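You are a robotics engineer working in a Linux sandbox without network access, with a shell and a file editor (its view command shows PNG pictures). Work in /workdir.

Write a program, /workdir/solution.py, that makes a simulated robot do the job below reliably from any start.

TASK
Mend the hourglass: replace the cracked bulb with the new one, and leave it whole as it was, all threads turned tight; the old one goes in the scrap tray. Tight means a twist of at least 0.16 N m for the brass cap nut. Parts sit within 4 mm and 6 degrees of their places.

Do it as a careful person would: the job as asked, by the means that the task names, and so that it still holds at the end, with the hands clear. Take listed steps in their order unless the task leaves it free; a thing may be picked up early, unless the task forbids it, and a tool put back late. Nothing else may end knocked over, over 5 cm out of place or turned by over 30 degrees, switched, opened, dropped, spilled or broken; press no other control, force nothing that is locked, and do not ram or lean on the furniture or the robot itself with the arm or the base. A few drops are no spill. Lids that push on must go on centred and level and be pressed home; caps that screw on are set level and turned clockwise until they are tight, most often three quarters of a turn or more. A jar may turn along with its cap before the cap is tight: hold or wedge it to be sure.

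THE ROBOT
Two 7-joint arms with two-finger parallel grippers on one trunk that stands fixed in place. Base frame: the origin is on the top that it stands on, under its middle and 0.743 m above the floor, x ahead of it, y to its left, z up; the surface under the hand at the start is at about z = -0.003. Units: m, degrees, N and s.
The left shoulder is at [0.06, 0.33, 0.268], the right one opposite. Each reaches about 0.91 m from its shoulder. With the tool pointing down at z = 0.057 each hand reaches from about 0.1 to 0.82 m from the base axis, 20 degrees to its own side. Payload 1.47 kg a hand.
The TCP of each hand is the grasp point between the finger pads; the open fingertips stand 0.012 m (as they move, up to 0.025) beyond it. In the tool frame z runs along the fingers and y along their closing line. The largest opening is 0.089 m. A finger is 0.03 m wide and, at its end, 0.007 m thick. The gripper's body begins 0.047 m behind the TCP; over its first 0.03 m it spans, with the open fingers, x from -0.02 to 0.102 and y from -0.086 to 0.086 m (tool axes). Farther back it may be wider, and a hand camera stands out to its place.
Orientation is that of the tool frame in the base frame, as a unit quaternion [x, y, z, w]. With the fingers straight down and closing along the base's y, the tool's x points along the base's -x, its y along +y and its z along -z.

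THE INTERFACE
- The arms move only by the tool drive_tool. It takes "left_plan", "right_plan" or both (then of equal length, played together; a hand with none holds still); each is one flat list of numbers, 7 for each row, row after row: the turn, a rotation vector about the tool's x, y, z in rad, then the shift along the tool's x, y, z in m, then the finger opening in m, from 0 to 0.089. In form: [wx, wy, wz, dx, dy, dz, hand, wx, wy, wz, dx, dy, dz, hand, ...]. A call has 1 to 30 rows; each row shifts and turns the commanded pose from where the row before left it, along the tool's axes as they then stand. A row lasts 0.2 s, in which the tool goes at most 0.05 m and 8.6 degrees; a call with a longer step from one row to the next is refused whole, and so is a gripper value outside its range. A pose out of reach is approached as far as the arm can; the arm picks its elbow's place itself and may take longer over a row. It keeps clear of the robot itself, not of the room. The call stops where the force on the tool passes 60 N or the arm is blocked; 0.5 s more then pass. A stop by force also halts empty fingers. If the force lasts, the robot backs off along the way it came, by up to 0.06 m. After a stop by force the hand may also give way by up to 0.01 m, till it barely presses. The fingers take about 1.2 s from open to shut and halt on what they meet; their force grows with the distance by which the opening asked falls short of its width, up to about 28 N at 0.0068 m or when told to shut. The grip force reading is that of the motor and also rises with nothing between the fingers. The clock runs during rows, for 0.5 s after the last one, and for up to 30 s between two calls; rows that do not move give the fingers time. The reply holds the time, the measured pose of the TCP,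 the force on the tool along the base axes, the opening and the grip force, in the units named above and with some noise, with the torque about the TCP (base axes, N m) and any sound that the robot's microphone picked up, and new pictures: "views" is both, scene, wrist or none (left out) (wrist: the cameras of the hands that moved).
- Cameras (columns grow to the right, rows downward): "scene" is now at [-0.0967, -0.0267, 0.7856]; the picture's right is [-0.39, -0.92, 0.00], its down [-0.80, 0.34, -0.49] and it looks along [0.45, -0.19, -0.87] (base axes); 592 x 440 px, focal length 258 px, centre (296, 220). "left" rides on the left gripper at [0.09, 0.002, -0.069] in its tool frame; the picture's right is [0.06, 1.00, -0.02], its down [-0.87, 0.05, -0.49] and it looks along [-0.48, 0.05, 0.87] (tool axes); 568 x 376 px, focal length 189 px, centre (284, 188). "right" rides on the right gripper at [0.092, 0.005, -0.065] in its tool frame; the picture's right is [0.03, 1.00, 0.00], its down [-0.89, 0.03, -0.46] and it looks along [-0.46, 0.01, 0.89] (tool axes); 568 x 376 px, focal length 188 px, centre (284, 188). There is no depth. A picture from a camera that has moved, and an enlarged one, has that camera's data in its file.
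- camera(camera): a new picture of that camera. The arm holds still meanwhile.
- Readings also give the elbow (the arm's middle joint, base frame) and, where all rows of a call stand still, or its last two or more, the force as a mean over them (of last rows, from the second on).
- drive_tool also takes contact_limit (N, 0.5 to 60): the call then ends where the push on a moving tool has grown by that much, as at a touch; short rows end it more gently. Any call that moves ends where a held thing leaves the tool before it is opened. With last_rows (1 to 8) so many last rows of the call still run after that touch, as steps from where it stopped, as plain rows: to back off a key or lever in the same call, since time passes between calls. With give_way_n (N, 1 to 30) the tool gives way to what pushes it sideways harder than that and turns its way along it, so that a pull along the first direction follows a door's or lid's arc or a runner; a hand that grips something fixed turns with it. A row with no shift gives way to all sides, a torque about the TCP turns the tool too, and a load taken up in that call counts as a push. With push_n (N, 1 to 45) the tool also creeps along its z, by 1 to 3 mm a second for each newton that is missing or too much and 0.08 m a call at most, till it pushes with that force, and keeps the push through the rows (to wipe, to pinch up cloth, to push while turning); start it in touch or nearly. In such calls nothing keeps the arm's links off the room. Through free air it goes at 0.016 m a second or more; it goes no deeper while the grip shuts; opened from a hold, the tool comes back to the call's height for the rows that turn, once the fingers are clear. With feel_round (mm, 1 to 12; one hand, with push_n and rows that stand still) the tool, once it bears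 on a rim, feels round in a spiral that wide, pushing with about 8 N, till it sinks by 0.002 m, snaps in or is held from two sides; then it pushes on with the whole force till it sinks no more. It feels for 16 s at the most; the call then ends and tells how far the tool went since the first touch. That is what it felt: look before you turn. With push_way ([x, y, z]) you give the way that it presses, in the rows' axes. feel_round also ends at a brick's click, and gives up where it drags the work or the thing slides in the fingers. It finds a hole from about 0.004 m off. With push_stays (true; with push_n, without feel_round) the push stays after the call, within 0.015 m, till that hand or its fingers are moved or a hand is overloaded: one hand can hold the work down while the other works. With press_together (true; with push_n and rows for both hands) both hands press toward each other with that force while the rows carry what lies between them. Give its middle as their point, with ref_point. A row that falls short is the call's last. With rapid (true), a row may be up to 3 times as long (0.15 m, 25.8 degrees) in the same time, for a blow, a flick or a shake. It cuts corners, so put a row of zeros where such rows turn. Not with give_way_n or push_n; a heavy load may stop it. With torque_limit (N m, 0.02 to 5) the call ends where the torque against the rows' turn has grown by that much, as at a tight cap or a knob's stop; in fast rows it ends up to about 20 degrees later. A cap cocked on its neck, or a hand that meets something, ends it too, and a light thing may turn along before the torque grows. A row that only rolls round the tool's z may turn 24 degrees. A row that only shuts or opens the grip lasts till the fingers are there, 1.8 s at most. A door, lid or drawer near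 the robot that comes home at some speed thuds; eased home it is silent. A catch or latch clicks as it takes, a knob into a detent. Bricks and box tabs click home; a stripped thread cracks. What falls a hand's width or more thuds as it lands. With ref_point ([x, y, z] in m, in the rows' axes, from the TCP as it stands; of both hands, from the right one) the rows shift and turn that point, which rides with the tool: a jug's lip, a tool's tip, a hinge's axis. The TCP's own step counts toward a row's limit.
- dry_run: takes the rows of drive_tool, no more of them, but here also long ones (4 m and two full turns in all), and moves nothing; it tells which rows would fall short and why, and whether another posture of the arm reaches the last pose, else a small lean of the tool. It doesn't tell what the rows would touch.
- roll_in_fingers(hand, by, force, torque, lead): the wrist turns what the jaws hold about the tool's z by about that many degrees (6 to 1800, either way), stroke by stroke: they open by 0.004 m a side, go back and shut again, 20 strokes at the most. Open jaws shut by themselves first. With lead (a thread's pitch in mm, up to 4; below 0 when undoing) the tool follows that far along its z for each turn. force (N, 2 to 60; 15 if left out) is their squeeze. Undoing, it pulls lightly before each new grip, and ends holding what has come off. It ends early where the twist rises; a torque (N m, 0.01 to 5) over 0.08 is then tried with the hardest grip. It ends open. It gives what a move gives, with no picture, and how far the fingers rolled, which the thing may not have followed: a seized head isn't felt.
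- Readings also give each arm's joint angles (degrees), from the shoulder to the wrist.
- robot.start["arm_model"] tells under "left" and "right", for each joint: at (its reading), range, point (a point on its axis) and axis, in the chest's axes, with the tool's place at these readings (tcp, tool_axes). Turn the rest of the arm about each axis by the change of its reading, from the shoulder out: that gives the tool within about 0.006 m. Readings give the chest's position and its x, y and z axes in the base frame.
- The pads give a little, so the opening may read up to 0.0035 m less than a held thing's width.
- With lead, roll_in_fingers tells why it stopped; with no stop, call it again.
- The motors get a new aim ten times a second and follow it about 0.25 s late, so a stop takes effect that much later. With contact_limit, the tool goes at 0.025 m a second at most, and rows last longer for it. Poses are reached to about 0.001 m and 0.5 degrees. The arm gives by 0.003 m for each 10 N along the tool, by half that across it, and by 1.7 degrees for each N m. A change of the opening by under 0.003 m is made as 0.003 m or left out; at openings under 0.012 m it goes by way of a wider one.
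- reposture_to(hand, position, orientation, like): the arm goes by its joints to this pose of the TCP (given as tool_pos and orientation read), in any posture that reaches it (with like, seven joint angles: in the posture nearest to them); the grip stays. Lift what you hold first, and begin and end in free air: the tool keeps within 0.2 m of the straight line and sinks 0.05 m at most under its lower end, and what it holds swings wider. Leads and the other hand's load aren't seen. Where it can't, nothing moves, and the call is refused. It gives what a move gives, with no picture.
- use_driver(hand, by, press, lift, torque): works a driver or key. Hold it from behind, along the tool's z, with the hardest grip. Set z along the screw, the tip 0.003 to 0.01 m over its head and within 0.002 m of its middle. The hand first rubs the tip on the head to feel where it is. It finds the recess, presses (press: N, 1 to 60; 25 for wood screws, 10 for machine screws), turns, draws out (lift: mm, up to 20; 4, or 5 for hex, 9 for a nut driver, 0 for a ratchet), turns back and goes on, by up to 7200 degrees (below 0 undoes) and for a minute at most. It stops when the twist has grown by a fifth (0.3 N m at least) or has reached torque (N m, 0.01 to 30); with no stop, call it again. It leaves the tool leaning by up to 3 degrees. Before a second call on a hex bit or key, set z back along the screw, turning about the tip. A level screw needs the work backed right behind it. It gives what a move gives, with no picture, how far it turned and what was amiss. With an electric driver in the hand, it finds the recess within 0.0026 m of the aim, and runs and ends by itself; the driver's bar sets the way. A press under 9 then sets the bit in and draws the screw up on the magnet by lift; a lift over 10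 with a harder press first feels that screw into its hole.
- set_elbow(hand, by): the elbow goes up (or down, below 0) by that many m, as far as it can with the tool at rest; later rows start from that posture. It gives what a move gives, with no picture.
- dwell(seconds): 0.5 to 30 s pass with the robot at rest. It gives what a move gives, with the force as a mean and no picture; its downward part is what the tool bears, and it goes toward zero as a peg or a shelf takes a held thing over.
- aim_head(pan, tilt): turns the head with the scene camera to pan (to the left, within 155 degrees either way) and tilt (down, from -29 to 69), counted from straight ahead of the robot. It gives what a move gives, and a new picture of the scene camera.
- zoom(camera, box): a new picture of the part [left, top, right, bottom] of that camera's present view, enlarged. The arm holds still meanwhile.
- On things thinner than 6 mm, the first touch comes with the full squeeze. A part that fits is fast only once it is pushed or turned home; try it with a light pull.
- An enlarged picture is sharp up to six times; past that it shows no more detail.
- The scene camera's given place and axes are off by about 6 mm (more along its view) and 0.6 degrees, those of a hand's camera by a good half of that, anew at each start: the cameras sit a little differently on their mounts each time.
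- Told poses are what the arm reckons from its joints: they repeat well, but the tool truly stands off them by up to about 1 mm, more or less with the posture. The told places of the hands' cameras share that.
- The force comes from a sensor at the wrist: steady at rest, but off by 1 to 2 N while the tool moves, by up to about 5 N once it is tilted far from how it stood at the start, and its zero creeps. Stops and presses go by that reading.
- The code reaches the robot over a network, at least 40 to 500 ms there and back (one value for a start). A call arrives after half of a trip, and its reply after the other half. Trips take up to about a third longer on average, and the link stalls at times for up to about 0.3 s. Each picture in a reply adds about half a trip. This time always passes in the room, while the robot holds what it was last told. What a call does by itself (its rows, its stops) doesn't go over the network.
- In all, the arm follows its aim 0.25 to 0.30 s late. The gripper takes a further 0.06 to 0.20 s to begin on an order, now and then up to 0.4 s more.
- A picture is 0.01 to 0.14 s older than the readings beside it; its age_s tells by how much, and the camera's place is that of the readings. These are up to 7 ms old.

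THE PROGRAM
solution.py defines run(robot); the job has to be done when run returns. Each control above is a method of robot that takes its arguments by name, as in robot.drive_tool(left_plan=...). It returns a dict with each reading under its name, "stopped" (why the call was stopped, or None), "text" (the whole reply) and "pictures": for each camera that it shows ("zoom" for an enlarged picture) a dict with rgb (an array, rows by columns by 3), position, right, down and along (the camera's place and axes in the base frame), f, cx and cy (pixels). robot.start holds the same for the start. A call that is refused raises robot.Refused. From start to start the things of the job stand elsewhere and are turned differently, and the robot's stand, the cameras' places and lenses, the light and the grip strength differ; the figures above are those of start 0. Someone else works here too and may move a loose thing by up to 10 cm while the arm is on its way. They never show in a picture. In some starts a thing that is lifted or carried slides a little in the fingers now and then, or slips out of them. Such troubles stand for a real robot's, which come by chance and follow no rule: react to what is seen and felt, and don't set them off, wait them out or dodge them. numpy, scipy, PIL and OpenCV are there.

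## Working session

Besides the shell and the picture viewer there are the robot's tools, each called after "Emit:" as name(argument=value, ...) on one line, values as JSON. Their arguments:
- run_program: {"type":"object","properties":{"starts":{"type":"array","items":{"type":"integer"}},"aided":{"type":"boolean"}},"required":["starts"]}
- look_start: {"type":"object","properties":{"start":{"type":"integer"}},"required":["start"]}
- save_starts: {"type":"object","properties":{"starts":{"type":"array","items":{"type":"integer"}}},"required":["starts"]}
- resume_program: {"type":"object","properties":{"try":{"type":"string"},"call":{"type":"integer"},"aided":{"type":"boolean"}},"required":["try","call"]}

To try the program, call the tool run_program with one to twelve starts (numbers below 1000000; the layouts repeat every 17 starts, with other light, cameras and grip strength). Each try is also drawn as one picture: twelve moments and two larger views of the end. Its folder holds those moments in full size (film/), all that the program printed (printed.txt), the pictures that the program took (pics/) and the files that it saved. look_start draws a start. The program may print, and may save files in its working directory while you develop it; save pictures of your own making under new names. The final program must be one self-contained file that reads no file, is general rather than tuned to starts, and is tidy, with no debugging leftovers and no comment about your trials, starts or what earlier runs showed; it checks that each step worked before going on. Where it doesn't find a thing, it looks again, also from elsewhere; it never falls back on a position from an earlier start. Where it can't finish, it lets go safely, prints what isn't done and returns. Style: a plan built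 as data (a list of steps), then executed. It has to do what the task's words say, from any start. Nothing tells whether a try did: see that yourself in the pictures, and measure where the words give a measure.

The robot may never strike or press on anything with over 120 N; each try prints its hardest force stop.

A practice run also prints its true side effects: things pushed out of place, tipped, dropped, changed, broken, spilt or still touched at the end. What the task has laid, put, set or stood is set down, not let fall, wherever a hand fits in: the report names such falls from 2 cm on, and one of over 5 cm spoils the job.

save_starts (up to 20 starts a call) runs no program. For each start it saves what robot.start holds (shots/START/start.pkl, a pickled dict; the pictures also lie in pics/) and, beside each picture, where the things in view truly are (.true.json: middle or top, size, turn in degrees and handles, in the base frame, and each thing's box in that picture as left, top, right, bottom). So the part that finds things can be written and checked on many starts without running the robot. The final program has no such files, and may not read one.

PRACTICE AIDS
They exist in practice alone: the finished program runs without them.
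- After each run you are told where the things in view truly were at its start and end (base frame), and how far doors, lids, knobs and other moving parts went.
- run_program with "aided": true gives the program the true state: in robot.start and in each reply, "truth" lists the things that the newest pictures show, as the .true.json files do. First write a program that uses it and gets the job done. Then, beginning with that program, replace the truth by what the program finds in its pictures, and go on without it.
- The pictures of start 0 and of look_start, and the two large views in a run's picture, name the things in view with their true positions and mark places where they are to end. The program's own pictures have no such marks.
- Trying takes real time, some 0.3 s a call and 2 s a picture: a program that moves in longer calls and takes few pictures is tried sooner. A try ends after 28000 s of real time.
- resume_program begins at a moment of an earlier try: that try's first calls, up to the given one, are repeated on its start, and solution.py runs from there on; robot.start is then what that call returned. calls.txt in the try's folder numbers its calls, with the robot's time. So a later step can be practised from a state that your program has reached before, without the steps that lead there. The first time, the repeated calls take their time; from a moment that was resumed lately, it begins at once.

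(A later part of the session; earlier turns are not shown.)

```bash
cd /workdir && cat dev/p6_bench.py dev/tail.py build.py lv.sh
```

```text
# ---------------------------------------------------------------- finding and handling things

NUT_NAMES = 'first cap nut', 'second cap nut', 'third cap nut'
LOOK_HEIGHT = 0.075
SLACK = 0.013                          # how much wider than a thing the fingers open


class Bench:
    """The two arms and what is known of the table."""

    def __init__(self, robot):
        self.link = Link(robot)
        self.worker, self.helper = Arm(self.link, 'left'), Arm(self.link, 'right')
        self.stand, self.tray, self.plate, self.collar = make_stand(), make_tray(), make_plate(), make_collar()
        self.old_bulb, self.new_bulb = make_bulb('cracked bulb', True), make_bulb('new bulb', False)
        self.nuts = [make_nut(name, post) for name, post in zip(NUT_NAMES, POSTS)]
        self.parts = [*self.nuts, self.plate, self.collar, self.old_bulb, self.new_bulb]
        self.on_table = [make_leaflet(), self.tray, self.stand, self.new_bulb, make_cork_rest(), make_plant()]
        self.things = {thing.name: thing for thing in self.on_table + self.parts}
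        self.table = -3 * MM
        self.fixtures = MAST
        self.overview = []             # views of the whole table
        self.home = None               # where the stand was found
        self.way_out = []              # the helper's way back from the stand

    # ---- room

    @property
    def hourglass(self):
        return [self.stand, *(part for part in self.parts if part.mounted)]

    def bodies(self, besides=()):
        return np.vstack([self.fixtures, *(thing.body for thing in self.things.values()
                                           if thing.pose and thing not in (*besides, self.worker.load))])

    def obstacles(self, besides=()):
        """What the working hand has to keep clear of."""
        return np.vstack([self.bodies(besides), self.helper.body, drum(0.085, 0.6, at=self.worker.shoulder)])

    def bare(self, points):
        return np.any([view.shows(WOOD, points)[0] for view in self.overview], axis=0)

    def twist_room(self, point, besides=()):
        """For each of the TWISTS, the room that the working hand has at a point."""
        return self.worker.room(point, TWISTS, self.obstacles(besides))

    def free_twists(self, point, besides=()):
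        room = self.twist_room(point, besides)
        return TWISTS[room >= min(CLEARANCE, room.max() - 3 * MM)]

    def best_twist(self, room, liking=0.0):
        return TWISTS[np.argmax(np.minimum(room, 0.04) - 5e-5 * np.abs(TWISTS - liking))]

    def go(self, point, twist):
        self.worker.travel(point, twist, self.obstacles())

    def place_stand(self, pose):
        """Note where the stand is, with all that is mounted in it, and what it looks like now."""
        self.stand.pose = pose
        for part in self.hourglass[1:]:
            part.pose = pose.shifted(part.seat + part.rise * UP)
        if self.plate.mounted:
            bare_post = np.vstack([STUD, copies(HOLE, self.plate.seat)])
            self.stand.outline = np.vstack([BASE, copies(RIM, self.plate.seat)])
            self.stand.detail = np.vstack([copies(self.plate.outline, self.plate.seat), *(
                copies(NUT, nut.seat + nut.rise * UP) if nut.mounted else copies(bare_post, post)
                for nut, post in zip(self.nuts, POSTS))])
        else:
            self.stand.outline = BASE
            self.stand.detail = np.vstack([BASE, copies(np.vstack([STUD, LEDGE, PILLAR]), POSTS)])

    def note(self, thing, pose):
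        if thing is self.stand:
            self.place_stand(pose)
        else:
            thing.pose = pose

    # ---- finding

    def spot(self, thing, views, places):
        """Pick a thing out in wide views, at one of the places; tells whether it was there."""
        taken = np.vstack([self.bodies(self.hourglass if thing is self.stand else [thing]),
                           self.worker.body[:1], self.helper.body[:1]])
        places = places[gap(placed(drum(0.012, 0.01), places, 0), taken) > 0]
        guess = (thing.pose or Pose(np.zeros(3), np.eye(3))).upright(self.table)
        sizes = np.array(thing.sizes) / guess.scale
        pose, score = search(views, thing.outline, guess, places, thing.step, thing.turns, sizes, thing.colours)
        if score > thing.sure:
            self.note(thing, pose)
        return score > thing.sure

    def views_from(self, point, count, points=None, margin=0.0):
        """Pictures from above a point, with the hand's camera on as many different sides."""
        arm = self.worker
        free = self.free_twists(point)
        choices = [[free[np.abs(wrap(free - first - 360 * k / count)).argmin()] for k in range(count)]
                   for first in free]
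        twists = sorted(min(choices, key=lambda choice: np.linalg.norm(toward(np.array(choice)).sum(0))
                            + 0.001 * abs(choice[0] - arm.twist) + 0.002 * np.abs(choice).max()))
        views = []
        for twist in twists if arm.twist < np.mean(twists) else twists[::-1]:
            self.go(point, twist)
            views.append(arm.view(points, margin))
        return views

    def seek(self, thing, reach):
        """Look for a thing on the table, within reach of where it was, from high above."""
        arm, middle = self.worker, at_height(thing.pose.origin, self.table)
        height = min(max(thing.top[2] + 0.12, 0.25), 0.32)
        radius = np.clip(apart(middle, arm.shoulder), 0.28, arm.reach(height) - 0.03)
        views = []
        for swing in (0,) if reach < 0.2 else (-25, 25):
            point = at_height(arm.shoulder, height) + radius * toward(arm.azimuth(middle) + swing)
            if self.twist_room(point).max() > 0:
                views += self.views_from(point, 2)
        return bool(views) and self.spot(thing, views, around(middle, reach, thing.step))

    def match(self, thing, views, margin, any_turn):
        """Fit a thing that lies within a margin of its noted pose; gives the pose and the match."""
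        pose, keyed = thing.pose, thing in (self.stand, self.plate)
        turns = range(-60, 60, 4) if any_turn else range(-28, 29, 4)
        pose, _ = search(views, thing.detail, pose, around(pose.origin, margin, 2 * MM), 2 * MM,
                         turns if keyed else (0,))
        pose, _ = search(views, thing.detail, pose, around(pose.origin, 3 * MM, MM), MM,
                         range(-3, 4) if keyed else (0,))
        return fit(views, thing.detail, pose, z=2 * MM, yaw=2.0 * keyed)

    def measure(self, thing, margin=0.012, any_turn=False):
        """The exact pose of a thing from two close views, or None where it isn't about as noted."""
        self.place_stand(self.stand.pose)
        self.worker.opening = max(self.worker.opening, 0.05)
        views = self.views_from(at_height(thing.top, self.skyline(thing) + LOOK_HEIGHT), 2,
                                thing.pose.point(thing.detail[:, POINT]), margin)
        pose, score = self.match(thing, views, margin, any_turn)
        return pose if score > (0.2 if thing is self.stand else 0.33) else None

    def locate(self, thing, reaches=(0.0, 0.13, 0.13, 0.35)):
        """Find a thing exactly; where it isn't at its noted place, look for it ever more widely."""
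        for reach in reaches:
            if not reach or self.seek(thing, reach):
                pose = self.measure(thing, 0.02 if thing is self.stand else 0.012, any_turn=reach > 0)
                if pose:
                    return self.note(thing, pose.upright(thing.pose.origin[2]))
        raise Trouble(f'the {thing.name} is nowhere to be seen')

    # ---- handling

    def skyline(self, thing, origin=None):
        """The height over which the fingertips are clear of a thing and of a frame around it."""
        framed = apart(thing.pose.origin if origin is None else origin, self.stand.pose.origin) < STAND_RADIUS
        return max(other.top[2] for other in [thing, *(self.hourglass if framed else ())])

    def frame_twist(self):
        """A twist at which the open fingers fit between the pillars."""
        arm, point = self.worker, self.stand.pose.point(0.14 * UP)
        twists = arm.twist_for(point, self.stand.pose.yaw + np.array([60, 180, 300]))
        twists = twists[np.abs(twists) <= TWISTS[-1]]
        room = arm.room(point, twists, self.obstacles(self.hourglass))
        return twists[np.argmax(np.minimum(room, 0.04) - 5e-5 * np.abs(twists))]

    def reach_for(self, thing, twist):
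        """Bring the open fingers down around a thing."""
        arm = self.worker
        goal = arm.pose_for(thing.grasp, twist)
        self.go(at_height(goal.origin, self.skyline(thing) + 0.032), twist)
        arm.settle(Pose(at_height(goal.origin, arm.position[2]), goal.axes))
        if arm.creep(goal.origin[2], 3, 4 * MM) and arm.position[2] > goal.origin[2] + 1.5 * MM:
            raise Trouble(f'something is in the way of the fingers at the {thing.name}')
        arm.settle(goal)

    def pick(self, thing, twist=None):
        """Take a thing whose pose is known, and lift it clear of its place."""
        arm = self.worker
        framed = self.skyline(thing) > thing.top[2]
        arm.opening = thing.span + SLACK
        if twist is None:
            besides = self.hourglass if thing.mounted else [thing]
            twist = self.frame_twist() if framed else self.best_twist(self.twist_room(thing.grasp, besides))
        self.reach_for(thing, twist)
        arm.close_on(thing)
        arm.carry(thing)
        if arm.creep(arm.position[2] + 0.021, 7, 3 * MM):
            arm.let_go()
            raise Trouble(f'the {thing.name} does not come up')

    def lower(self, origin, twist, above):
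        """Carry the load over a place and let it down till it bears; gives how far over the place."""
        arm = self.worker
        axes = arm.pose_for(origin, twist).axes
        goal = Pose(origin - axes @ arm.held.origin, axes)
        self.go(goal.origin + above * UP, arm.twist_for(goal.origin, goal.yaw))
        near = Pose(goal.origin + min(above, 0.025) * UP, axes)
        if above <= 0.025 or not arm.creep(near.origin[2], 3, 5 * MM):
            arm.settle(near)
            arm.creep(goal.origin[2] - 8 * MM, 2.5, 1.5 * MM)
        return arm.position[2] - goal.origin[2]

    def leave(self, thing):
        """Open the fingers and draw them up clear of a thing."""
        self.worker.let_go()
        self.worker.rise(self.skyline(thing) + 0.04)

    def set_down(self, origin, besides=()):
        arm, thing = self.worker, self.worker.load
        twist = self.best_twist(self.twist_room(origin + arm.held.origin[2] * UP, besides))
        if not -7 * MM < self.lower(origin, twist, 0.02) < 0.011:
            self.fixtures = np.vstack([self.fixtures, drum(0.02, 0.02, at=origin)])
            raise Trouble(f'the {thing.name} finds no level footing')
        arm.let_go()
        thing.pose = thing.pose.upright(origin[2])
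        self.leave(thing)

    def lay_aside(self):
        """Set the load down on bare table, where it is easy to pick up again."""
        arm, thing = self.worker, self.worker.load
        obstacles = self.obstacles()
        places = grid(*WORK_AREA, 0.015, self.table)
        places = places[np.abs(apart(places, arm.shoulder) - 0.42) < 0.17]
        places = places[self.bare(places[:, None] + ring(thing.bulk[0, 2] + 0.02, 0.0, 12)).mean(1) > 0.8]
        if not len(places):
            raise Trouble('there is no bare table in reach')
        spacing = gap(placed(thing.bulk, places, 0), obstacles)
        room = np.array([arm.room(places + arm.held.origin[2] * UP, twist, obstacles) for twist in TWISTS[::4]])
        cramp = np.maximum(0.045 - spacing, 0) + np.maximum(CLEARANCE - room, 0).mean(0) / 2
        self.set_down(places[np.argmin(apart(places, self.stand.pose.origin) + 20 * cramp)])

    def recover(self):
        """Get the working hand empty and clear."""
        arm = self.worker
        if arm.load:
            arm.creep(arm.position[2] + 0.02, 8, 3 * MM)
            self.lay_aside()
        arm.let_go()
        arm.rise(0.27)




# ================= DEBUG TAIL
import pickle, base64, zlib, time, traceback, sys, os
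_L = open('log.txt', 'w'); _S = dict(n=0, clock=0.0, truth={}, bench=None, pic=0, t0=time.time())
np.set_printoptions(suppress=True, precision=4, linewidth=250)
def _log(*a): print('%4d %6.1f' % (_S['n'], _S['clock']), *a, file=_L, flush=True)
class _Proxy:
    def __init__(s, robot): s._r = robot; s.start = robot.start; s.Refused = robot.Refused
    def __getattr__(s, name):
        def f(**kw):
            who = [fr.name for fr in traceback.extract_stack()[:-2] if fr.name not in ('run', 'perform', '_perform', '_run', '_w', 'play', '<listcomp>', '<genexpr>')][-3:]
            _S['n'] += 1
            try: r = getattr(s._r, name)(**kw)
            except s.Refused as e: _log('REFUSED', name, who, e); raise
            _S['clock'] = r.get('clock', _S['clock'])
            if r.get('pictures'):
                _S['pic'] += 1
                _S['truth'] = r.get('truth') or []
            side = 'right' if 'right_plan' in kw or kw.get('hand') == 'right' or kw.get('camera') == 'right' else 'left'
            g = lambda k: r.get(side + '_' + k)
            if name == 'dry_run': _log('  dry', r['text'][:300])
            elif name not in ('zoom', 'camera', 'aim_head'):
                yaw = heading(Rotation.from_quat(g('orientation')).as_matrix()[:, 0]); p = np.array(g('tool_pos'))
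                extra = {k: v for k, v in r.items() if not k.startswith(('left', 'right', 'chest', 'head', 'truth', 'clock', 'text', 'pict', 'stopped', 'arm_m'))}
                other = r.get(('left' if side == 'right' else 'right') + '_force')
                _log('  .', side[0], '/'.join(who), len(kw.get(side + '_plan', ())) // 7, p, 'tw%.0f' % wrap(yaw - heading(p - [.06, .33 if side == 'left' else -.33, 0])), 'F', g('force'), 'T', g('torque')[2], 'w', g('width'), 'q', np.round(g('joint angles')).astype(int).tolist(), *(['oF', other] if np.abs(other).max() > 3 else []), *([extra] if extra else []), *(['STOP', r['stopped'][8:130]] if r['stopped'] else []))
                if any(w in r['text'] for w in ('sound', 'heard', 'thud', 'crack')): _log('SOUND', [l for l in r['text'].split('\n') if any(w in l for w in ('sound', 'heard', 'thud'))])
            return r
        return f
def _truth(name, pose):
    name = {'stand': 'hourglass stand', 'top plate': 'walnut top plate'}.get(name, 'brass cap nut' if 'nut' in name else name)
    ts = [t for t in _S['truth'] if t['name'] == name and 'centre' in t]
    if not ts or pose is None: return ''
    t = min(ts, key=lambda t: apart(t['centre'], pose.origin))
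    return 'err %s yaw %.1f tilt %s' % (((pose.origin - [*t['centre'][:2], t['foot_top_z'][0]]) * 1e3).round(1), wrap(pose.yaw - t['yaw'] - 90, 120), t['tilt'])
def _keep(tag, views, outline, pose):
    d = [dict(jpg=cv2.imencode('.jpg', v.rgb[..., ::-1], [1, 95])[1].tobytes(), f=v.focal, cx=v.centre[0] + .5, cy=v.centre[1] + .5, position=v.told_origin, right=v.told_axes[:, 0], down=v.told_axes[:, 1], along=v.told_axes[:, 2], p=v.tool and v.tool.origin, R=v.tool and v.tool.axes, w=getattr(v, '_w', 0), err=v.error) for v in views]
    with open('fits.pkl', 'ab') as f: pickle.dump(dict(tag=tag, n=_S['n'], views=d, outline=outline.astype(np.float32), pose=(pose.origin, pose.axes, pose.scale), truth=_S['truth']), f)
_vi = View.__init__
def _vinit(self, picture, tool=None, opening=0.0, *a): _vi(self, picture, tool, opening, *a); self._w = opening
View.__init__ = _vinit
View.__getstate__ = lambda v: {**{k: x for k, x in v.__dict__.items() if k not in ('tone', 'tensors', 'tint', 'rgb')}, 'rgb': cv2.imencode('.jpg', v.rgb, [1, 92])[1]}
def _vset(v, d): v.__dict__.update(d); v.rgb = cv2.imdecode(v.rgb, 1); v.tone = np.log(v.rgb.astype(np.float32) + 25); v.tensors = {}
View.__setstate__ = _vset
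_search, _fit = search, fit
def search(views, outline, *a, **k):
    r = _search(views, outline, *a, **k); fr = sys._getframe(1)
    if fr.f_code.co_name == 'spot':
        n = fr.f_locals['thing'].name; _log('spot', n, '%.2f' % r[1], r[0].origin, 's%.2f' % r[0].scale, _truth(n, r[0])); _keep('spot ' + n, views, outline, r[0])
    return r
def fit(views, outline, pose, **k):
    r = _fit(views, outline, pose, **k); fr = sys._getframe(1); t = fr.f_locals.get('thing'); n = t.name if t else 'stand'
    moved = (r[0].origin - t.pose.origin) * 1e3 if t else np.zeros(3)
    _log('fit', fr.f_code.co_name, n, '%.2f' % r[1], r[0].origin, 'y%.1f t%.1f s%.3f' % (r[0].yaw, r[0].tilt, r[0].scale), 'moved', moved.round(1), _truth(n, r[0])); _keep(fr.f_code.co_name + ' ' + n, views, outline, r[0])
    return r
def _tinit(self, *a): Exception.__init__(self, *a); _log('TROUBLE', *a); print('T%d' % _S['n'], str(a[0])[:110])
Trouble.__init__ = _tinit
class _P(pickle.Pickler):
    def persistent_id(s, o):
        if isinstance(o, _Proxy): return 'robot'
        if isinstance(o, type) and globals().get(o.__name__) is o and o.__name__ != 'Rotation': return o.__name__
class _U(pickle.Unpickler):
    def persistent_load(s, k): return _S['robot'] if k == 'robot' else globals()[k]
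_perform = perform
def perform(bench, step):
    if step in _ALL:
        i = _ALL.index(step); _log('STEP', i, step, 'real %.0f' % (time.time() - _S['t0']))
        with open('state%02d.pkl' % i, 'wb') as f: _P(f).dump((_S['n'], bench))
    return _perform(bench, step)
_ALL = list(PLAN); _run = run; _Bench = Bench
STATE = None; STEPS = None
#OPTIONS
def run(robot):
    global PLAN
    _S['robot'] = p = _Proxy(robot)
    if STEPS: PLAN = [_ALL[i] for i in STEPS]
    if STATE:
        import io
        _S['n'], b = _U(io.BytesIO(zlib.decompress(base64.b64decode(STATE)))).load()
        _Bench.__init__ = lambda s, r: s.__dict__.update(b.__dict__)
    try: _run(p)
    except Exception: _log(traceback.format_exc()); print(traceback.format_exc()[-400:])
    _log('END real %.0f' % (time.time() - _S['t0']))
"""build.py [final | debug [steps=0-5,8] [state=RUN:INDEX] [extra=FILE]] [out=FILE]"""
import sys,glob,zlib,base64
opt=dict(a.split('=') for a in sys.argv[1:] if '=' in a)
src='\n\n\n'.join(open(f).read().strip('\n') for f in sorted(glob.glob('dev/p[0-9]_*.py')))+'\n'
if 'final' not in sys.argv:
    o=''
    if 'steps' in opt: o+='STEPS = %r\n'%[i for r in opt['steps'].split(',') for i in range(int(r.split('-')[0]),int(r.split('-')[-1])+1)]
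    if 'state' in opt:
        run,i=opt['state'].split(':'); o+='STATE = %r\n'%base64.b64encode(zlib.compress(open(f'runs/{run}/state{int(i):02d}.pkl','rb').read()))
        print([l for l in open(f'runs/{run}/log.txt') if f'STEP {i} ' in l])
    if 'extra' in opt: o+=open(opt['extra']).read()
    src+=open('dev/tail.py').read().replace('#OPTIONS\n',o)
open(opt.get('out','solution.py'),'w').write(src); print(len(src.split('\n')),'lines')
#!/bin/bash
# lv.sh RUN FROM TO [pattern to drop]
awk -v a=$2 -v b=$3 '$1>=a && $1<=b' runs/$1/log.txt | grep -v -E "${4:-XXXX}" | sed -e 's/_run_code\///; s/<module>\///; s/travel\/follow\/move/go/; s/(\(left\|right\) hand): the //; s/force on the tool changed.*/contact/; s/, /,/g; s/  */ /g; s/\([[ -]\)0\./\1./g' | cut -c1-${W:-170}
```

```bash
cd /workdir && cat dev/p7_steps.py
```

```text
# ---------------------------------------------------------------- getting ready

def survey(bench):
    """Find everything on the table roughly, with both hands' cameras and the head's."""
    arms = sorted((bench.worker, bench.helper), key=lambda arm: abs(arm.position[1]))
    for arm in arms:
        arm.rise(CEILING)
        arm.reposture(LOOKOUT)
    bench.overview = [bench.link.scene_view(), *(arm.view() for arm in arms)]
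    for swing in (0, 40, 20):
        for arm in arms if swing else ():
            arm.reposture(LOOKOUT + swing * np.eye(7)[0])
            bench.overview.append(arm.view())
            arm.reposture(LOOKOUT)
        for thing in bench.things.values():
            thing.pose = None
        if all([bench.spot(thing, bench.overview, grid(*thing.area, thing.step, bench.table))
                for thing in bench.on_table]):
            break
    for thing in (bench.stand, bench.new_bulb, bench.tray):
        if not thing.pose:
            raise Trouble(f'the {thing.name} is nowhere to be seen')
    strips = grid((0.2, -0.9), (0.5, 0.9), 0.02, bench.table).reshape(16, -1, 3)
    table = strips[0, bench.bare(strips).mean(0) > 0.4, 1]
    walls = [drum(5.0, 2.0, at=(0.2, y)) for y in (table.min(initial=-0.4) - 5.1, table.max(initial=0.4) + 5.1)]
    bench.fixtures = np.vstack([MAST, *walls])


def work_place(bench, arm, other):
    """The nearest place for the stand at which an arm has room to work, and how awkward that is."""
    start = bench.stand.pose.origin
    places = around(start, 0.17, 0.01)
    way = start + np.array([0, 1 / 3, 2 / 3, 1])[:, None, None] * (places - start)
    spacing = gap(placed(bench.stand.bulk, way, 0), bench.bodies(bench.hourglass))
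    radius, distance = apart(places, arm.shoulder), apart(places, start)
    wants = [0.25 - apart(places, other.shoulder), 0.27 - radius, radius - arm.reach(0.31) + 0.04,
             0.205 - apart(places, MAST[0]), 3 * (np.minimum(spacing[0], 0.04) - spacing.min(0))]
    effort = distance + 0.05 * (distance > MM) + 5 * np.maximum(wants, 0).sum(0)
    effort += (distance > STAND_RADIUS + 0.04) & ~bench.bare(places)
    stretch = sum(max(abs(apart(thing.pose.origin, arm.shoulder) - 0.42) - 0.22, 0)
                  for thing in (bench.new_bulb, bench.tray))
    return places[effort.argmin()], effort.min() + 20 * stretch + 0.1 * apart(bench.tray.pose.origin, arm.shoulder)


def choose_arms(bench):
    """Give the work to the arm that is better placed, and fold the other one out of its way."""
    pair = bench.worker, bench.helper
    bench.worker, bench.helper = min(pair, pair[::-1], key=lambda arms: work_place(bench, *arms)[1])
    helper = bench.helper
    work = np.vstack([drum(0.17, 0.7, at=thing.pose.origin) for thing in (bench.stand, bench.new_bulb, bench.tray)])

    def hindrance(joints):
        crowding = np.maximum(0.15 - gap(helper.chain.body(joints)[:, None], work), 0)
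        return (helper.room_on_way(joints, bench.bodies()) < 0.02) + (crowding ** 2).sum() + 2e-5 * np.abs(joints).sum()

    helper.rest = min((np.array([turn, -20, swing - turn, 100, 0, 100, 0.0])
                       for turn in (0, 60, 115) for swing in (0, -25, -50)), key=hindrance)
    helper.reposture(helper.rest)


def calibrate(bench):
    """Find the stand's size and pose exactly, and with them how the hand's camera is mounted."""
    arm, stand = bench.worker, bench.stand
    if not (bench.seek(stand, 0.13) or bench.seek(stand, 0.35)):
        raise Trouble('the stand is nowhere to be seen')
    arm.mount_error = np.zeros(6)
    views = bench.views_from(stand.top + LOOK_HEIGHT * UP, 4, stand.pose.point(stand.detail[:, POINT]), 0.012)
    rough = stand.pose
    poses = []
    for view in views:
        stand.pose, _ = search([view], copies(bench.plate.outline, bench.plate.seat), rough,
                               around(rough.origin, 0.024, 2 * MM), 2 * MM, sizes=np.arange(0.9, 1.11, 0.015) / rough.scale)
        poses.append(bench.match(stand, [view], 2 * MM, any_turn=True)[0])
    slopes = np.vstack([np.hstack([np.eye(3), -view.tool.axes[:, :2]]) for view in views] + [0.15 * np.eye(5)[3:]])
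    tops = [pose.point(STUD_TOP * UP) for pose in poses]
    solution = np.linalg.lstsq(slopes, np.concatenate([*tops, (0, 0)]), rcond=None)[0]
    for view in views:
        view.correct([*solution[3:], 0, 0, 0, 0])
    yaw = heading(toward(3 * np.array([pose.yaw for pose in poses])).sum(0)) / 3
    pose = Pose(solution[:3], turned(yaw * UP), np.mean([pose.scale for pose in poses])).shifted(-STUD_TOP * UP)
    pose, score = fit(views, stand.detail, pose, z=8 * MM, yaw=2, scale=0.03, mount=(3 * MM, 3 * MM, 0, 0.4, 0.4, 0.4))
    bench.place_stand(pose)
    if score < 0.35:
        raise Trouble('the top of the hourglass does not show clearly')

    knob = bench.plate.top
    arm.opening = 0.0
    bench.go(knob + 0.04 * UP, arm.twist)
    arm.play(arm.fingers(0.0))
    if not arm.creep(knob[2] + 0.01, 2, 2 * MM):
        raise Trouble('the fingers do not meet the knob')
    too_high = knob[2] + 0.024 - arm.position[2]
    arm.mount_error = views[0].error + too_high * np.eye(6)[2]
    bench.table = pose.origin[2] - too_high
    bench.home = pose.upright(bench.table)
    for thing in (stand, *bench.parts):
        thing.sizes = (pose.scale,)
    bench.place_stand(bench.home)
    arm.rise(knob[2] + 0.05)


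def shift_stand(bench, goal):
    """Lift the whole hourglass a little by its knob and carry it to a pose."""
    arm, stand, plate = bench.worker, bench.stand, bench.plate
    for _ in range(4):
        way, turn = goal.origin - stand.pose.origin, wrap(goal.yaw - stand.pose.yaw)
        if np.linalg.norm(way) < 3 * MM and abs(turn) < 4:
            return
        arm.opening = plate.span + SLACK
        there = TWISTS + arm.azimuth(plate.grasp) + turn - arm.azimuth(plate.grasp + way)
        room = np.minimum(bench.twist_room(plate.grasp, bench.hourglass),
                          arm.room(plate.grasp + way, there, bench.obstacles(bench.hourglass)))
        askew = np.abs(toward(TWISTS + arm.azimuth(plate.grasp)) @ way)
        bench.reach_for(plate, bench.best_twist(np.minimum(room, 0.02) - 0.1 * askew - (np.abs(there) > TWISTS[-1])))
        arm.close_on(plate)
        start, count = arm.tool, int(max(np.linalg.norm(way) / (6 * MM), abs(turn) / 3)) + 1
        hop = [(0, 3), (0, 6), (0, 8), *((k / count, 8) for k in range(count + 1)), (1, 8), (1, 6), (1, 4), (1, 2), (1, 0)]
        arm.move([Pose(start.origin + share * way + lift * MM * UP, turned(share * turn * UP) @ start.axes)
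                  for share, lift in hop])
        bench.place_stand(goal)
        bench.leave(plate)
        bench.locate(stand)
    raise Trouble('the stand does not stay where it is put')


def make_room(bench):
    """Where the stand is too close to the robot for the hand to turn over it, move it out."""
    pose = bench.stand.pose
    if apart(work_place(bench, bench.worker, bench.helper)[0], pose.origin) > MM:
        bench.seek(bench.new_bulb, 0.13)
        shift_stand(bench, Pose(work_place(bench, bench.worker, bench.helper)[0], pose.axes, pose.scale))


def put_back(bench):
    bench.locate(bench.stand)
    shift_stand(bench, bench.home)


# ---------------------------------------------------------------- nuts

PITCH = 0.9 * MM
THREAD = 4.5 * MM                      # how far over its seat a nut leaves the thread
SNUG, TIGHT, FIRM = 0.09, 0.18, 0.26   # twists in N m
LEAN = 50                              # how far from upright the hand that holds the stand leans
PECKS = np.vstack([np.zeros(3), ring(1.5 * MM, 0.0, 6)])


def stroke_range(bench, nut):
    """The widest range of twists through which the hand can turn over a nut's post."""
    seat = bench.stand.pose.point(nut.seat)
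    free = bench.free_twists(seat + (nut.grip + fingertip(nut.span)) * UP, bench.hourglass)
    run = max(np.split(free, np.flatnonzero(np.diff(free) > 9) + 1), key=len)
    if len(run) < 5:
        raise Trouble(f'the hand has no room to turn the {nut.name}')
    return run[0], run[-1]


def stroke(bench, nut, start, end, rate=ROW_ROLL, **options):
    """Grip a nut anew at one twist and turn it to another; gives the turn and whether it was stopped."""
    arm = bench.worker
    if arm.opening == 0.0:
        arm.play(arm.fingers(nut.span + SLACK) + arm.rows_through([arm.pose_for(nut.grasp, arm.twist)])
                 + arm.roll(start - arm.twist))
    start = arm.twist
    stopped = arm.play(arm.fingers(0.0) + arm.roll(end - start, max((end - start) / 360 * PITCH, -nut.rise), rate),
                       **options)
    if not arm.pinches(nut):
        raise Trouble(f'the fingers lost the {nut.name}')
    nut.rise = float(np.clip(nut.rise + (arm.twist - start) / 360 * PITCH, 0, THREAD))
    bench.place_stand(bench.stand.pose)
    return abs(arm.twist - start), 'torque' in (stopped or '')


def is_threaded(arm):
    """Tell by a light pull whether the nut in the fingers is on its thread."""
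    return arm.creep(arm.position[2] + 5 * MM, 2.5, MM)


def take_off_nut(bench, nut):
    arm = bench.worker
    if not nut.mounted:
        return
    bench.locate(bench.stand)
    arm.opening = nut.span + SLACK
    low, high = stroke_range(bench, nut)
    bench.reach_for(nut, low)
    for _ in range(int(3600 / (high - low))):
        stroke(bench, nut, low, high)
        if nut.rise > THREAD * 0.6 and not is_threaded(arm):
            nut.pose = nut.pose.upright(nut.pose.origin[2] + arm.position[2] - nut.grasp[2])
            arm.carry(nut)
            return bench.lay_aside()
    raise Trouble(f'the {nut.name} does not come off')


def start_nut(bench, nut):
    """Set a nut on its stud and turn it till the thread takes it."""
    arm = bench.worker
    bench.locate(nut)
    bench.pick(nut)
    low, high = stroke_range(bench, nut)
    for peck in PECKS:
        if abs(bench.lower(bench.stand.pose.point(nut.seat) + THREAD * UP + peck, high, 0.01)) < 3.5 * MM:
            arm.play([arm.row(shift=(0, 0, MM))] + arm.roll(low - high, (low - high) / 360 * PITCH))
            if is_threaded(arm):
                arm.load, nut.mounted, nut.rise = None, True, THREAD - PITCH / 2
                return bench.place_stand(bench.stand.pose)
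    raise Trouble(f'the {nut.name} does not take the thread')


def screw_on_nut(bench, nut):
    arm = bench.worker
    bench.locate(bench.stand)
    arm.opening = nut.span + SLACK
    low, high = stroke_range(bench, nut)
    if nut.mounted:
        bench.reach_for(nut, high)
    else:
        start_nut(bench, nut)
    for _ in range(int(3600 / (high - low))):
        if stroke(bench, nut, high, low, ROW_ROLL if nut.rise > 1.5 * MM else 16, torque_limit=SNUG)[1]:
            nut.rise = 0.0
            bench.leave(nut)
            return check_seated(bench, nut)
    raise Trouble(f'the {nut.name} does not run down')


def hold_poses(bench):
    """Ways for the helper to lean its fingertips on the stand's base between two pillars, best first."""
    helper, worker, stand = bench.helper, bench.worker, bench.stand
    worker.opening = bench.nuts[0].span + SLACK
    fixed = np.vstack([bench.bodies(bench.hourglass), worker.body[:-5]])
    options = []
    for middle, aside, side in product((60, 180, 300), range(-56, 57, 16), (-90, 90)):
        out = stand.pose.yaw + middle + aside
        along, across = -np.sin(np.radians(LEAN)) * toward(out) - np.cos(np.radians(LEAN)) * UP, toward(out + side)
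        axes = np.column_stack([across, np.cross(along, across), along])
        near = stand.pose.point(0.05 * toward(middle) + BASE_TOP * UP) + 0.013 * UP - fingertip(0) * along
        way = [Pose(near + 0.05 * toward(out) + rise * UP, axes) for rise in (0.22, 0.03)] + [Pose(near, axes)]
        swing = helper.azimuth(near - 0.25 * along) * helper.chain.spindles[0, 2]
        seeds = [np.array([swing, 0, 0, 140, bend, 55, roll]) for bend in (-55, 0, 55) for roll in range(-120, 121, 60)]
        low = helper.chain.solve(way[-1], max(seeds, key=lambda seed: (helper.chain.forward(seed)[0].axes * axes).sum()))
        high = None if low is None else helper.chain.solve(way[0], low)
        if high is None or low[3] > 168 or abs(low[2]) > 60:
            continue
        body = helper.chain.body(low)[3:]
        room = min(gap(body, fixed), gap(body[-6:], helper.body[:1]), helper.room_on_way(high, bench.bodies()),
                   *(np.percentile(worker.room(nut.grasp, TWISTS, body), 65) for nut in bench.nuts))
        if room > CLEARANCE / 2:
            options.append((min(room, 0.06) - 2e-4 * abs(aside) - 2e-3 * max(low[3] - 155, 0), high, way))
    return [option[1:] for option in sorted(options, key=lambda option: -option[0])]


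def step_back(bench):
    arm = bench.worker
    bench.go(arm.chain.forward(LOOKOUT)[0].origin, 0)


def hold_stand(bench):
    """Press the stand down on the table with the other hand, so that it cannot turn along."""
    helper = bench.helper
    release_stand(bench)
    bench.locate(bench.stand)
    options = hold_poses(bench)
    step_back(bench)
    helper.play(helper.fingers(0.0))
    for joints, way in options[:6]:
        try:
            helper.reposture(joints)
        except Trouble:
            continue
        if helper.can_follow(way[1:]):
            bench.way_out = way[1::-1]
            helper.move(helper.line(way[1], 0.025))
            helper.move(helper.line(way[2], 0.015))
            helper.creep(way[2].origin[2] - 0.016, 3, 2 * MM)
            idle = helper.reading('force')[2]
            helper.play([helper.row()] * 5, push_n=20, push_way=-UP @ helper.tool.axes, push_stays=True)
            if helper.reading('force')[2] - idle < 10:
                raise Trouble('the fingers do not bear on the base')
            return
        helper.reposture(helper.rest)
    raise Trouble('the other hand does not get to the base')


def release_stand(bench):
    helper = bench.helper
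    if bench.way_out:
        step_back(bench)
        helper.move(helper.line(Pose(helper.position + 0.012 * UP, helper.tool.axes), 4 * MM))
        while bench.way_out:
            helper.move(helper.line(bench.way_out[0], 0.025))
            bench.way_out.pop(0)
        helper.reposture(helper.rest)


def tighten_nut(bench, nut):
    """Turn a seated nut on slowly till the twist is well over the one asked for."""
    bench.worker.opening = nut.span + SLACK
    low, high = stroke_range(bench, nut)
    middle, half = (low + high) / 2, min((high - low) / 2, 40)
    bench.reach_for(nut, middle + half)
    for limit in (FIRM, FIRM, FIRM, TIGHT, TIGHT):
        if stroke(bench, nut, middle + half, middle - half, 4, torque_limit=limit)[1]:
            return bench.leave(nut)
    raise Trouble(f'the fingers slip on the {nut.name} before it is surely tight')


# ---------------------------------------------------------------- loose parts

def take_off(bench, part):
    if apart(part.pose.origin, bench.stand.pose.origin) < STAND_RADIUS:
        bench.locate(bench.stand)
        bench.pick(part)
        bench.lay_aside()


def scrap(bench, bulb):
    if not (bench.seek(bench.tray, 0.13) or bench.seek(bench.tray, 0.35)):
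        raise Trouble('the scrap tray is nowhere to be seen')
    if apart(bulb.pose.origin, bench.tray.pose.origin) > 0.035:
        bench.locate(bench.stand if bulb.mounted else bulb)
        bench.pick(bulb)
        bench.set_down(bench.tray.pose.point(4 * MM * UP), [bench.tray])


def check_seated(bench, part):
    """See that a part that was just put in sits in its place."""
    seat = bench.stand.pose.point(part.seat)
    pose = bench.measure(part)
    if pose is None:
        raise Trouble(f'the {part.name} does not show in its place')
    if part in bench.nuts:
        part.rise = max(pose.origin[2] - seat[2], 0.0) * (pose.origin[2] - seat[2] > 2 * MM)
        seated = not part.rise
    else:
        part.pose = pose
        seated = part.mounted = apart(pose.origin, seat) < 3 * MM and abs(pose.origin[2] - seat[2]) < 3 * MM
    if not seated:
        raise Trouble(f'the {part.name} does not sit in its place')


def put_in(bench, part):
    """Fetch the new bulb, the collar or the plate and let it down into its place."""
    arm, stand = bench.worker, bench.stand
    bench.locate(stand)
    if part.mounted:
        return check_seated(bench, part)
    seat = stand.pose.point(part.seat)
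    if part is bench.collar:
        seat = at_height((bench.measure(bench.new_bulb) or stand.pose).origin, seat[2])
    if part is bench.new_bulb and apart(part.pose.origin, seat) > STAND_RADIUS:
        bench.seek(part, 0.13)
    bench.locate(part)
    if part is bench.plate:
        there = arm.twist_for(seat, TWISTS + arm.azimuth(part.grasp) + stand.pose.yaw - part.pose.yaw)
        room = np.minimum(bench.twist_room(part.grasp, [part]),
                          arm.room(seat + 0.04 * UP, there, bench.obstacles([part, *bench.hourglass])))
        bench.pick(part, bench.best_twist(room - (np.abs(there) > 140)))
        twist = arm.twist_for(seat, arm.tool.yaw + stand.pose.yaw - part.pose.yaw)
    else:
        bench.pick(part)
        twist = bench.frame_twist()
    for peck in PECKS:
        if abs(bench.lower(seat + peck, twist, stand.top[2] + 6 * MM - seat[2])) < 3 * MM:
            arm.let_go()
            part.mounted = True
            bench.leave(part)
            return check_seated(bench, part)
    raise Trouble(f'the {part.name} does not go into its place')


# ---------------------------------------------------------------- the plan

@dataclass(frozen=True)
class Step:
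    words: str
    action: callable
    thing: str = None
    needed: bool = True                # whether the job ends where this step fails

    def __str__(self):
        return self.words.format(self.thing)


ATTEMPTS = 4

PLAN = [
    Step('look over the table', survey),
    Step('choose the working arm', choose_arms),
    Step('measure the hourglass', calibrate),
    Step('make room to work', make_room, needed=False),
    *(Step('take off the {}', take_off_nut, name) for name in NUT_NAMES),
    Step('take off the {}', take_off, 'top plate'),
    Step('take off the {}', take_off, 'cork collar'),
    Step('put the {} in the scrap tray', scrap, 'cracked bulb'),
    Step('put in the {}', put_in, 'new bulb'),
    Step('put on the {}', put_in, 'cork collar'),
    Step('put on the {}', put_in, 'top plate'),
    *(Step('screw on the {}', screw_on_nut, name) for name in NUT_NAMES),
    Step('hold the stand', hold_stand, needed=False),
    *(Step('tighten the {}', tighten_nut, name) for name in NUT_NAMES),
    Step('let go of the stand', release_stand),
    Step('put the hourglass back in its place', put_back),
    Step('take the hands away', step_back),
]


def perform(bench, step):
    """Try a step several times, with the hand freed in between; gives the last trouble, or None."""
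    things = [bench.things[step.thing]] if step.thing else []
    trouble = None
    for _ in range(ATTEMPTS):
        try:
            if trouble:
                bench.recover()
            step.action(bench, *things)
            return None
        except Trouble as latest:
            trouble = latest
    return trouble


def run(robot):
    bench = Bench(robot)
    for index, step in enumerate(PLAN):
        trouble = perform(bench, step)
        if trouble and step.needed:
            for action in (Bench.recover, release_stand, step_back):
                perform(bench, Step('let go', action))
            print(f'Stopped, because {trouble}. Not done: ' + '; '.join(map(str, PLAN[index:])) + '.')
            return
    print('The hourglass is mended.')
```

```bash
cd /workdir && ./lv.sh 012_start9 0 600 ' \. [lr] ' | head -120
```

```text
 2 .0 STEP 0 look over the table real 1
 9 12.0 spot leaflet .41 [ .596 .064 -.003] s0.95 
 9 12.0 spot scrap tray .78 [ .272 .216 -.003] s0.95 err [ 8. -1. 5.] yaw -31.0 tilt 0
 9 12.0 spot stand .14 [ .194 -.234 -.003] s0.94 err [6. 5. 5.] yaw -3.0 tilt 0
 9 12.0 spot new bulb .30 [ .326 -.168 -.003] s0.96 err [3. . 5.] yaw 5.0 tilt 0
 9 12.0 spot cork rest .50 [ .32 -.024 -.003] s0.95 
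 9 12.0 spot plant .21 [ .644 -.512 -.003] s1.00 
 9 12.0 STEP 1 choose the working arm real 21
 10 20.9 STEP 2 measure the hourglass real 27
 14 31.0 spot stand .03 [ .184 -.244 -.003] s1.00 err [-4. -5. 5.] yaw -3.0 tilt 0
 18 37.6 spot stand .14 [ .186 -.236 -.003] s0.94 err [-2. 3. 5.] yaw -3.0 tilt 0
 26 47.1 fit match stand .66 [ .1902 -.239 -.0023] y3.3 t0.0 s0.930 moved [ .2 -1. .7] err [2.2 . 5.7] yaw .3 tilt 0
 26 47.1 fit match stand .65 [ .1899 -.2387 -.0021] y3.3 t0.0 s0.930 moved [-.1 -.7 .9] err [1.9 .3 5.9] yaw .3 tilt 0
 26 47.1 fit match stand .63 [ .1887 -.237 -.0018] y3.3 t0.0 s0.930 moved [.7 1. 1.2] err [.7 2. 6.2] yaw .3 tilt 0
 26 47.1 fit match stand .64 [ .1885 -.2369 -.0016] y3.3 t0.0 s0.930 moved [.5 1.1 1.4] err [.5 2.1 6.4] yaw .3 tilt 0
 26 47.1 fit calibrate stand .63 [ .1884 -.2387 -.0036] y3.3 t0.0 s0.936 moved [. . .] err [.4 .3 4.4] yaw .3 tilt 0
 31 57.9 STEP 3 make room to work real 75
 35 63.0 spot new bulb .18 [ .322 -.166 -.0049] s0.94 err [-1. 2. 3.1] yaw 5.0 tilt 0
 50 91.7 fit match stand .65 [ .1786 -.1107 -.0046] y3.5 t0.0 s0.936 moved [ .2 -2. .4] err [.6 .3 3.4] yaw .5 tilt 0
 50 91.7 STEP 4 take off the first cap nut real 151
 54 98.8 fit match stand .64 [ .1785 -.1107 -.0045] y3.4 t0.0 s0.936 moved [-.1 . .4] err [.5 .3 3.5] yaw .4 tilt 0
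 87 199.9 STEP 5 take off the second cap nut real 354
 91 206.2 fit match stand .62 [ .1779 -.1116 -.0046] y3.9 t0.0 s0.936 moved [-.6 -.9 .3] err [-.1 .4 3.4] yaw -.1 tilt 0
 124 306.2 STEP 6 take off the third cap nut real 546
 128 312.7 fit match stand .57 [ .1776 -.1123 -.0047] y2.2 t0.0 s0.936 moved [-.3 -.7 .3] err [ .6 -.3 3.3] yaw .2 tilt 0
 181 456.5 STEP 7 take off the top plate real 787
 185 463.5 fit match stand .57 [ .1772 -.1106 -.0048] y3.8 t0.0 s0.936 moved [-.5 1.7 .1] err [.2 .4 3.2] yaw -.2 tilt 0
 198 490.7 STEP 8 take off the cork collar real 822
 202 499.0 fit match stand .55 [ .1774 -.1107 -.0052] y3.8 t0.0 s0.936 moved [ .3 -. -.2] err [.4 .3 2.8] yaw -.2 tilt 0
 216 527.8 STEP 9 put the cracked bulb in the scrap tray real 861
 220 534.0 spot scrap tray .70 [ .262 .218 -.0049] s0.95 err [-2. 1. 3.1] yaw -31.0 tilt 0
 224 541.1 fit match stand .54 [ .1773 -.1109 -.0048] y3.8 t0.0 s0.936 moved [-.2 -.2 .1] err [.3 .1 3.2] yaw -.2 tilt 0
 239 572.7 STEP 10 put in the new bulb real 905
 243 579.4 fit match stand .58 [ .1771 -.1107 -.0052] y3.9 t0.0 s0.936 moved [-.2 .2 -.2] err [.1 .3 2.8] yaw -.1 tilt 0
 247 586.5 spot new bulb .24 [ .324 -.17 -.0049] s0.94 err [ 1. -2. 3.1] yaw 5.0 tilt 0
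 251 591.6 fit match new bulb .80 [ .3236 -.1682 -.0049] y0.0 t0.0 s0.936 moved [-.4 1.8 .1] err [ .6 -.2 3.1] yaw 5.0 tilt 0
 271 631.2 fit match new bulb .80 [ .1768 -.1117 .0149] y3.9 t0.0 s0.936 moved [-.3 -.9 .2] err [-.2 .3 3.9] yaw 2.9 tilt 0
 271 631.2 STEP 11 put on the cork collar real 962
 275 636.2 fit match stand .55 [ .1773 -.1107 -.0051] y3.9 t0.0 s0.936 moved [ .2 .1 -.2] err [.3 .3 2.9] yaw -.1 tilt 0
 279 642.5 fit match new bulb .80 [ .1766 -.1117 .0147] y3.9 t0.0 s0.936 moved [-.7 -1. . ] err [-.4 .3 3.7] yaw 2.9 tilt 0
 283 650.2 fit match cork collar .84 [ .41 .1789 -.0082] y-114.7 t0.0 s0.936 moved [-.4 -.1 -3.3] err [ . -.1 -.2] yaw .3 tilt 0
 314 705.8 fit match cork collar .86 [ .1771 -.1109 .1333] y3.9 t0.0 s0.936 moved [-.2 -.3 .2] err [.1 .1 .3] yaw 15.9 tilt 0
 314 705.8 STEP 12 put on the top plate real 1044
 318 711.1 fit match stand .53 [ .1773 -.1108 -.0051] y3.9 t0.0 s0.936 moved [ . -.1 -.2] err [.3 .2 2.9] yaw -.1 tilt 0
 322 720.6 fit match top plate .64 [ .4556 .3288 -.0075] y94.9 t0.0 s0.936 moved [-. -.5 -2.6] err [-.4 -.2 .5] yaw -.1 tilt 0
 340 755.6 fit match top plate .61 [ .178 -.1108 .1442] y3.8 t0.0 s0.936 moved [ .6 -. .4] err [-. .2 1.2] yaw -.2 tilt 0
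 340 755.6 STEP 13 screw on the first cap nut real 1096
 344 761.0 fit match stand .54 [ .1782 -.1107 -.0048] y3.7 t0.0 s0.936 moved [.8 . .2] err [1.2 .3 3.2] yaw -.3 tilt 0
 348 770.7 fit match first cap nut .51 [ .1387 .077 -.0069] y-104.0 t0.0 s0.936 moved [-1.4 2.5 -2. ] err [-.3 -. 1.1] yaw -35.0 tilt 0
 392 834.2 TROUBLE the first cap nut does not take the thread
 405 857.8 fit match stand .54 [ .1765 -.1031 -.0049] y-3.5 t0.0 s0.936 moved [-1.6 7.6 . ] err [ .5 -.1 3.1] yaw .5 tilt 0
 410 872.8 fit match first cap nut .50 [ .1402 .0742 -.0069] y-120.0 t0.0 s0.936 moved [-. -1. -2.] err [.2 .2 1.1] yaw -28.0 tilt 0
 451 932.8 TROUBLE the first cap nut does not take the thread
 464 958.3 fit match stand .54 [ .1951 -.1015 -.0026] y-2.8 t0.0 s0.936 moved [18.6 1.6 2.4] err [-.9 .5 5.4] yaw .2 tilt 0
 468 966.1 fit match first cap nut .51 [ .3553 -.1628 -.0074] y-178.9 t0.0 s0.936 moved [ 4.9 2.9 -2.4] err [.3 .2 .6] yaw -32.9 tilt 0
 507 1022.5 TROUBLE the first cap nut does not take the thread
 520 1046.2 fit match stand .52 [ .2177 -.1018 -.0047] y-2.7 t0.0 s0.936 moved [22.5 -.2 .2] err [-1.3 .2 3.3] yaw .3 tilt 0
 524 1054.6 fit match first cap nut .49 [ .1417 .0813 -.007 ] y-136.5 t0.0 s0.936 moved [ 1.6 6.5 -2.1] err [-.3 .3 1. ] yaw -35.5 tilt 0
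 542 1083.2 TROUBLE the left arm fell short (out of reach)
 552 1104.2 END real 1606
```

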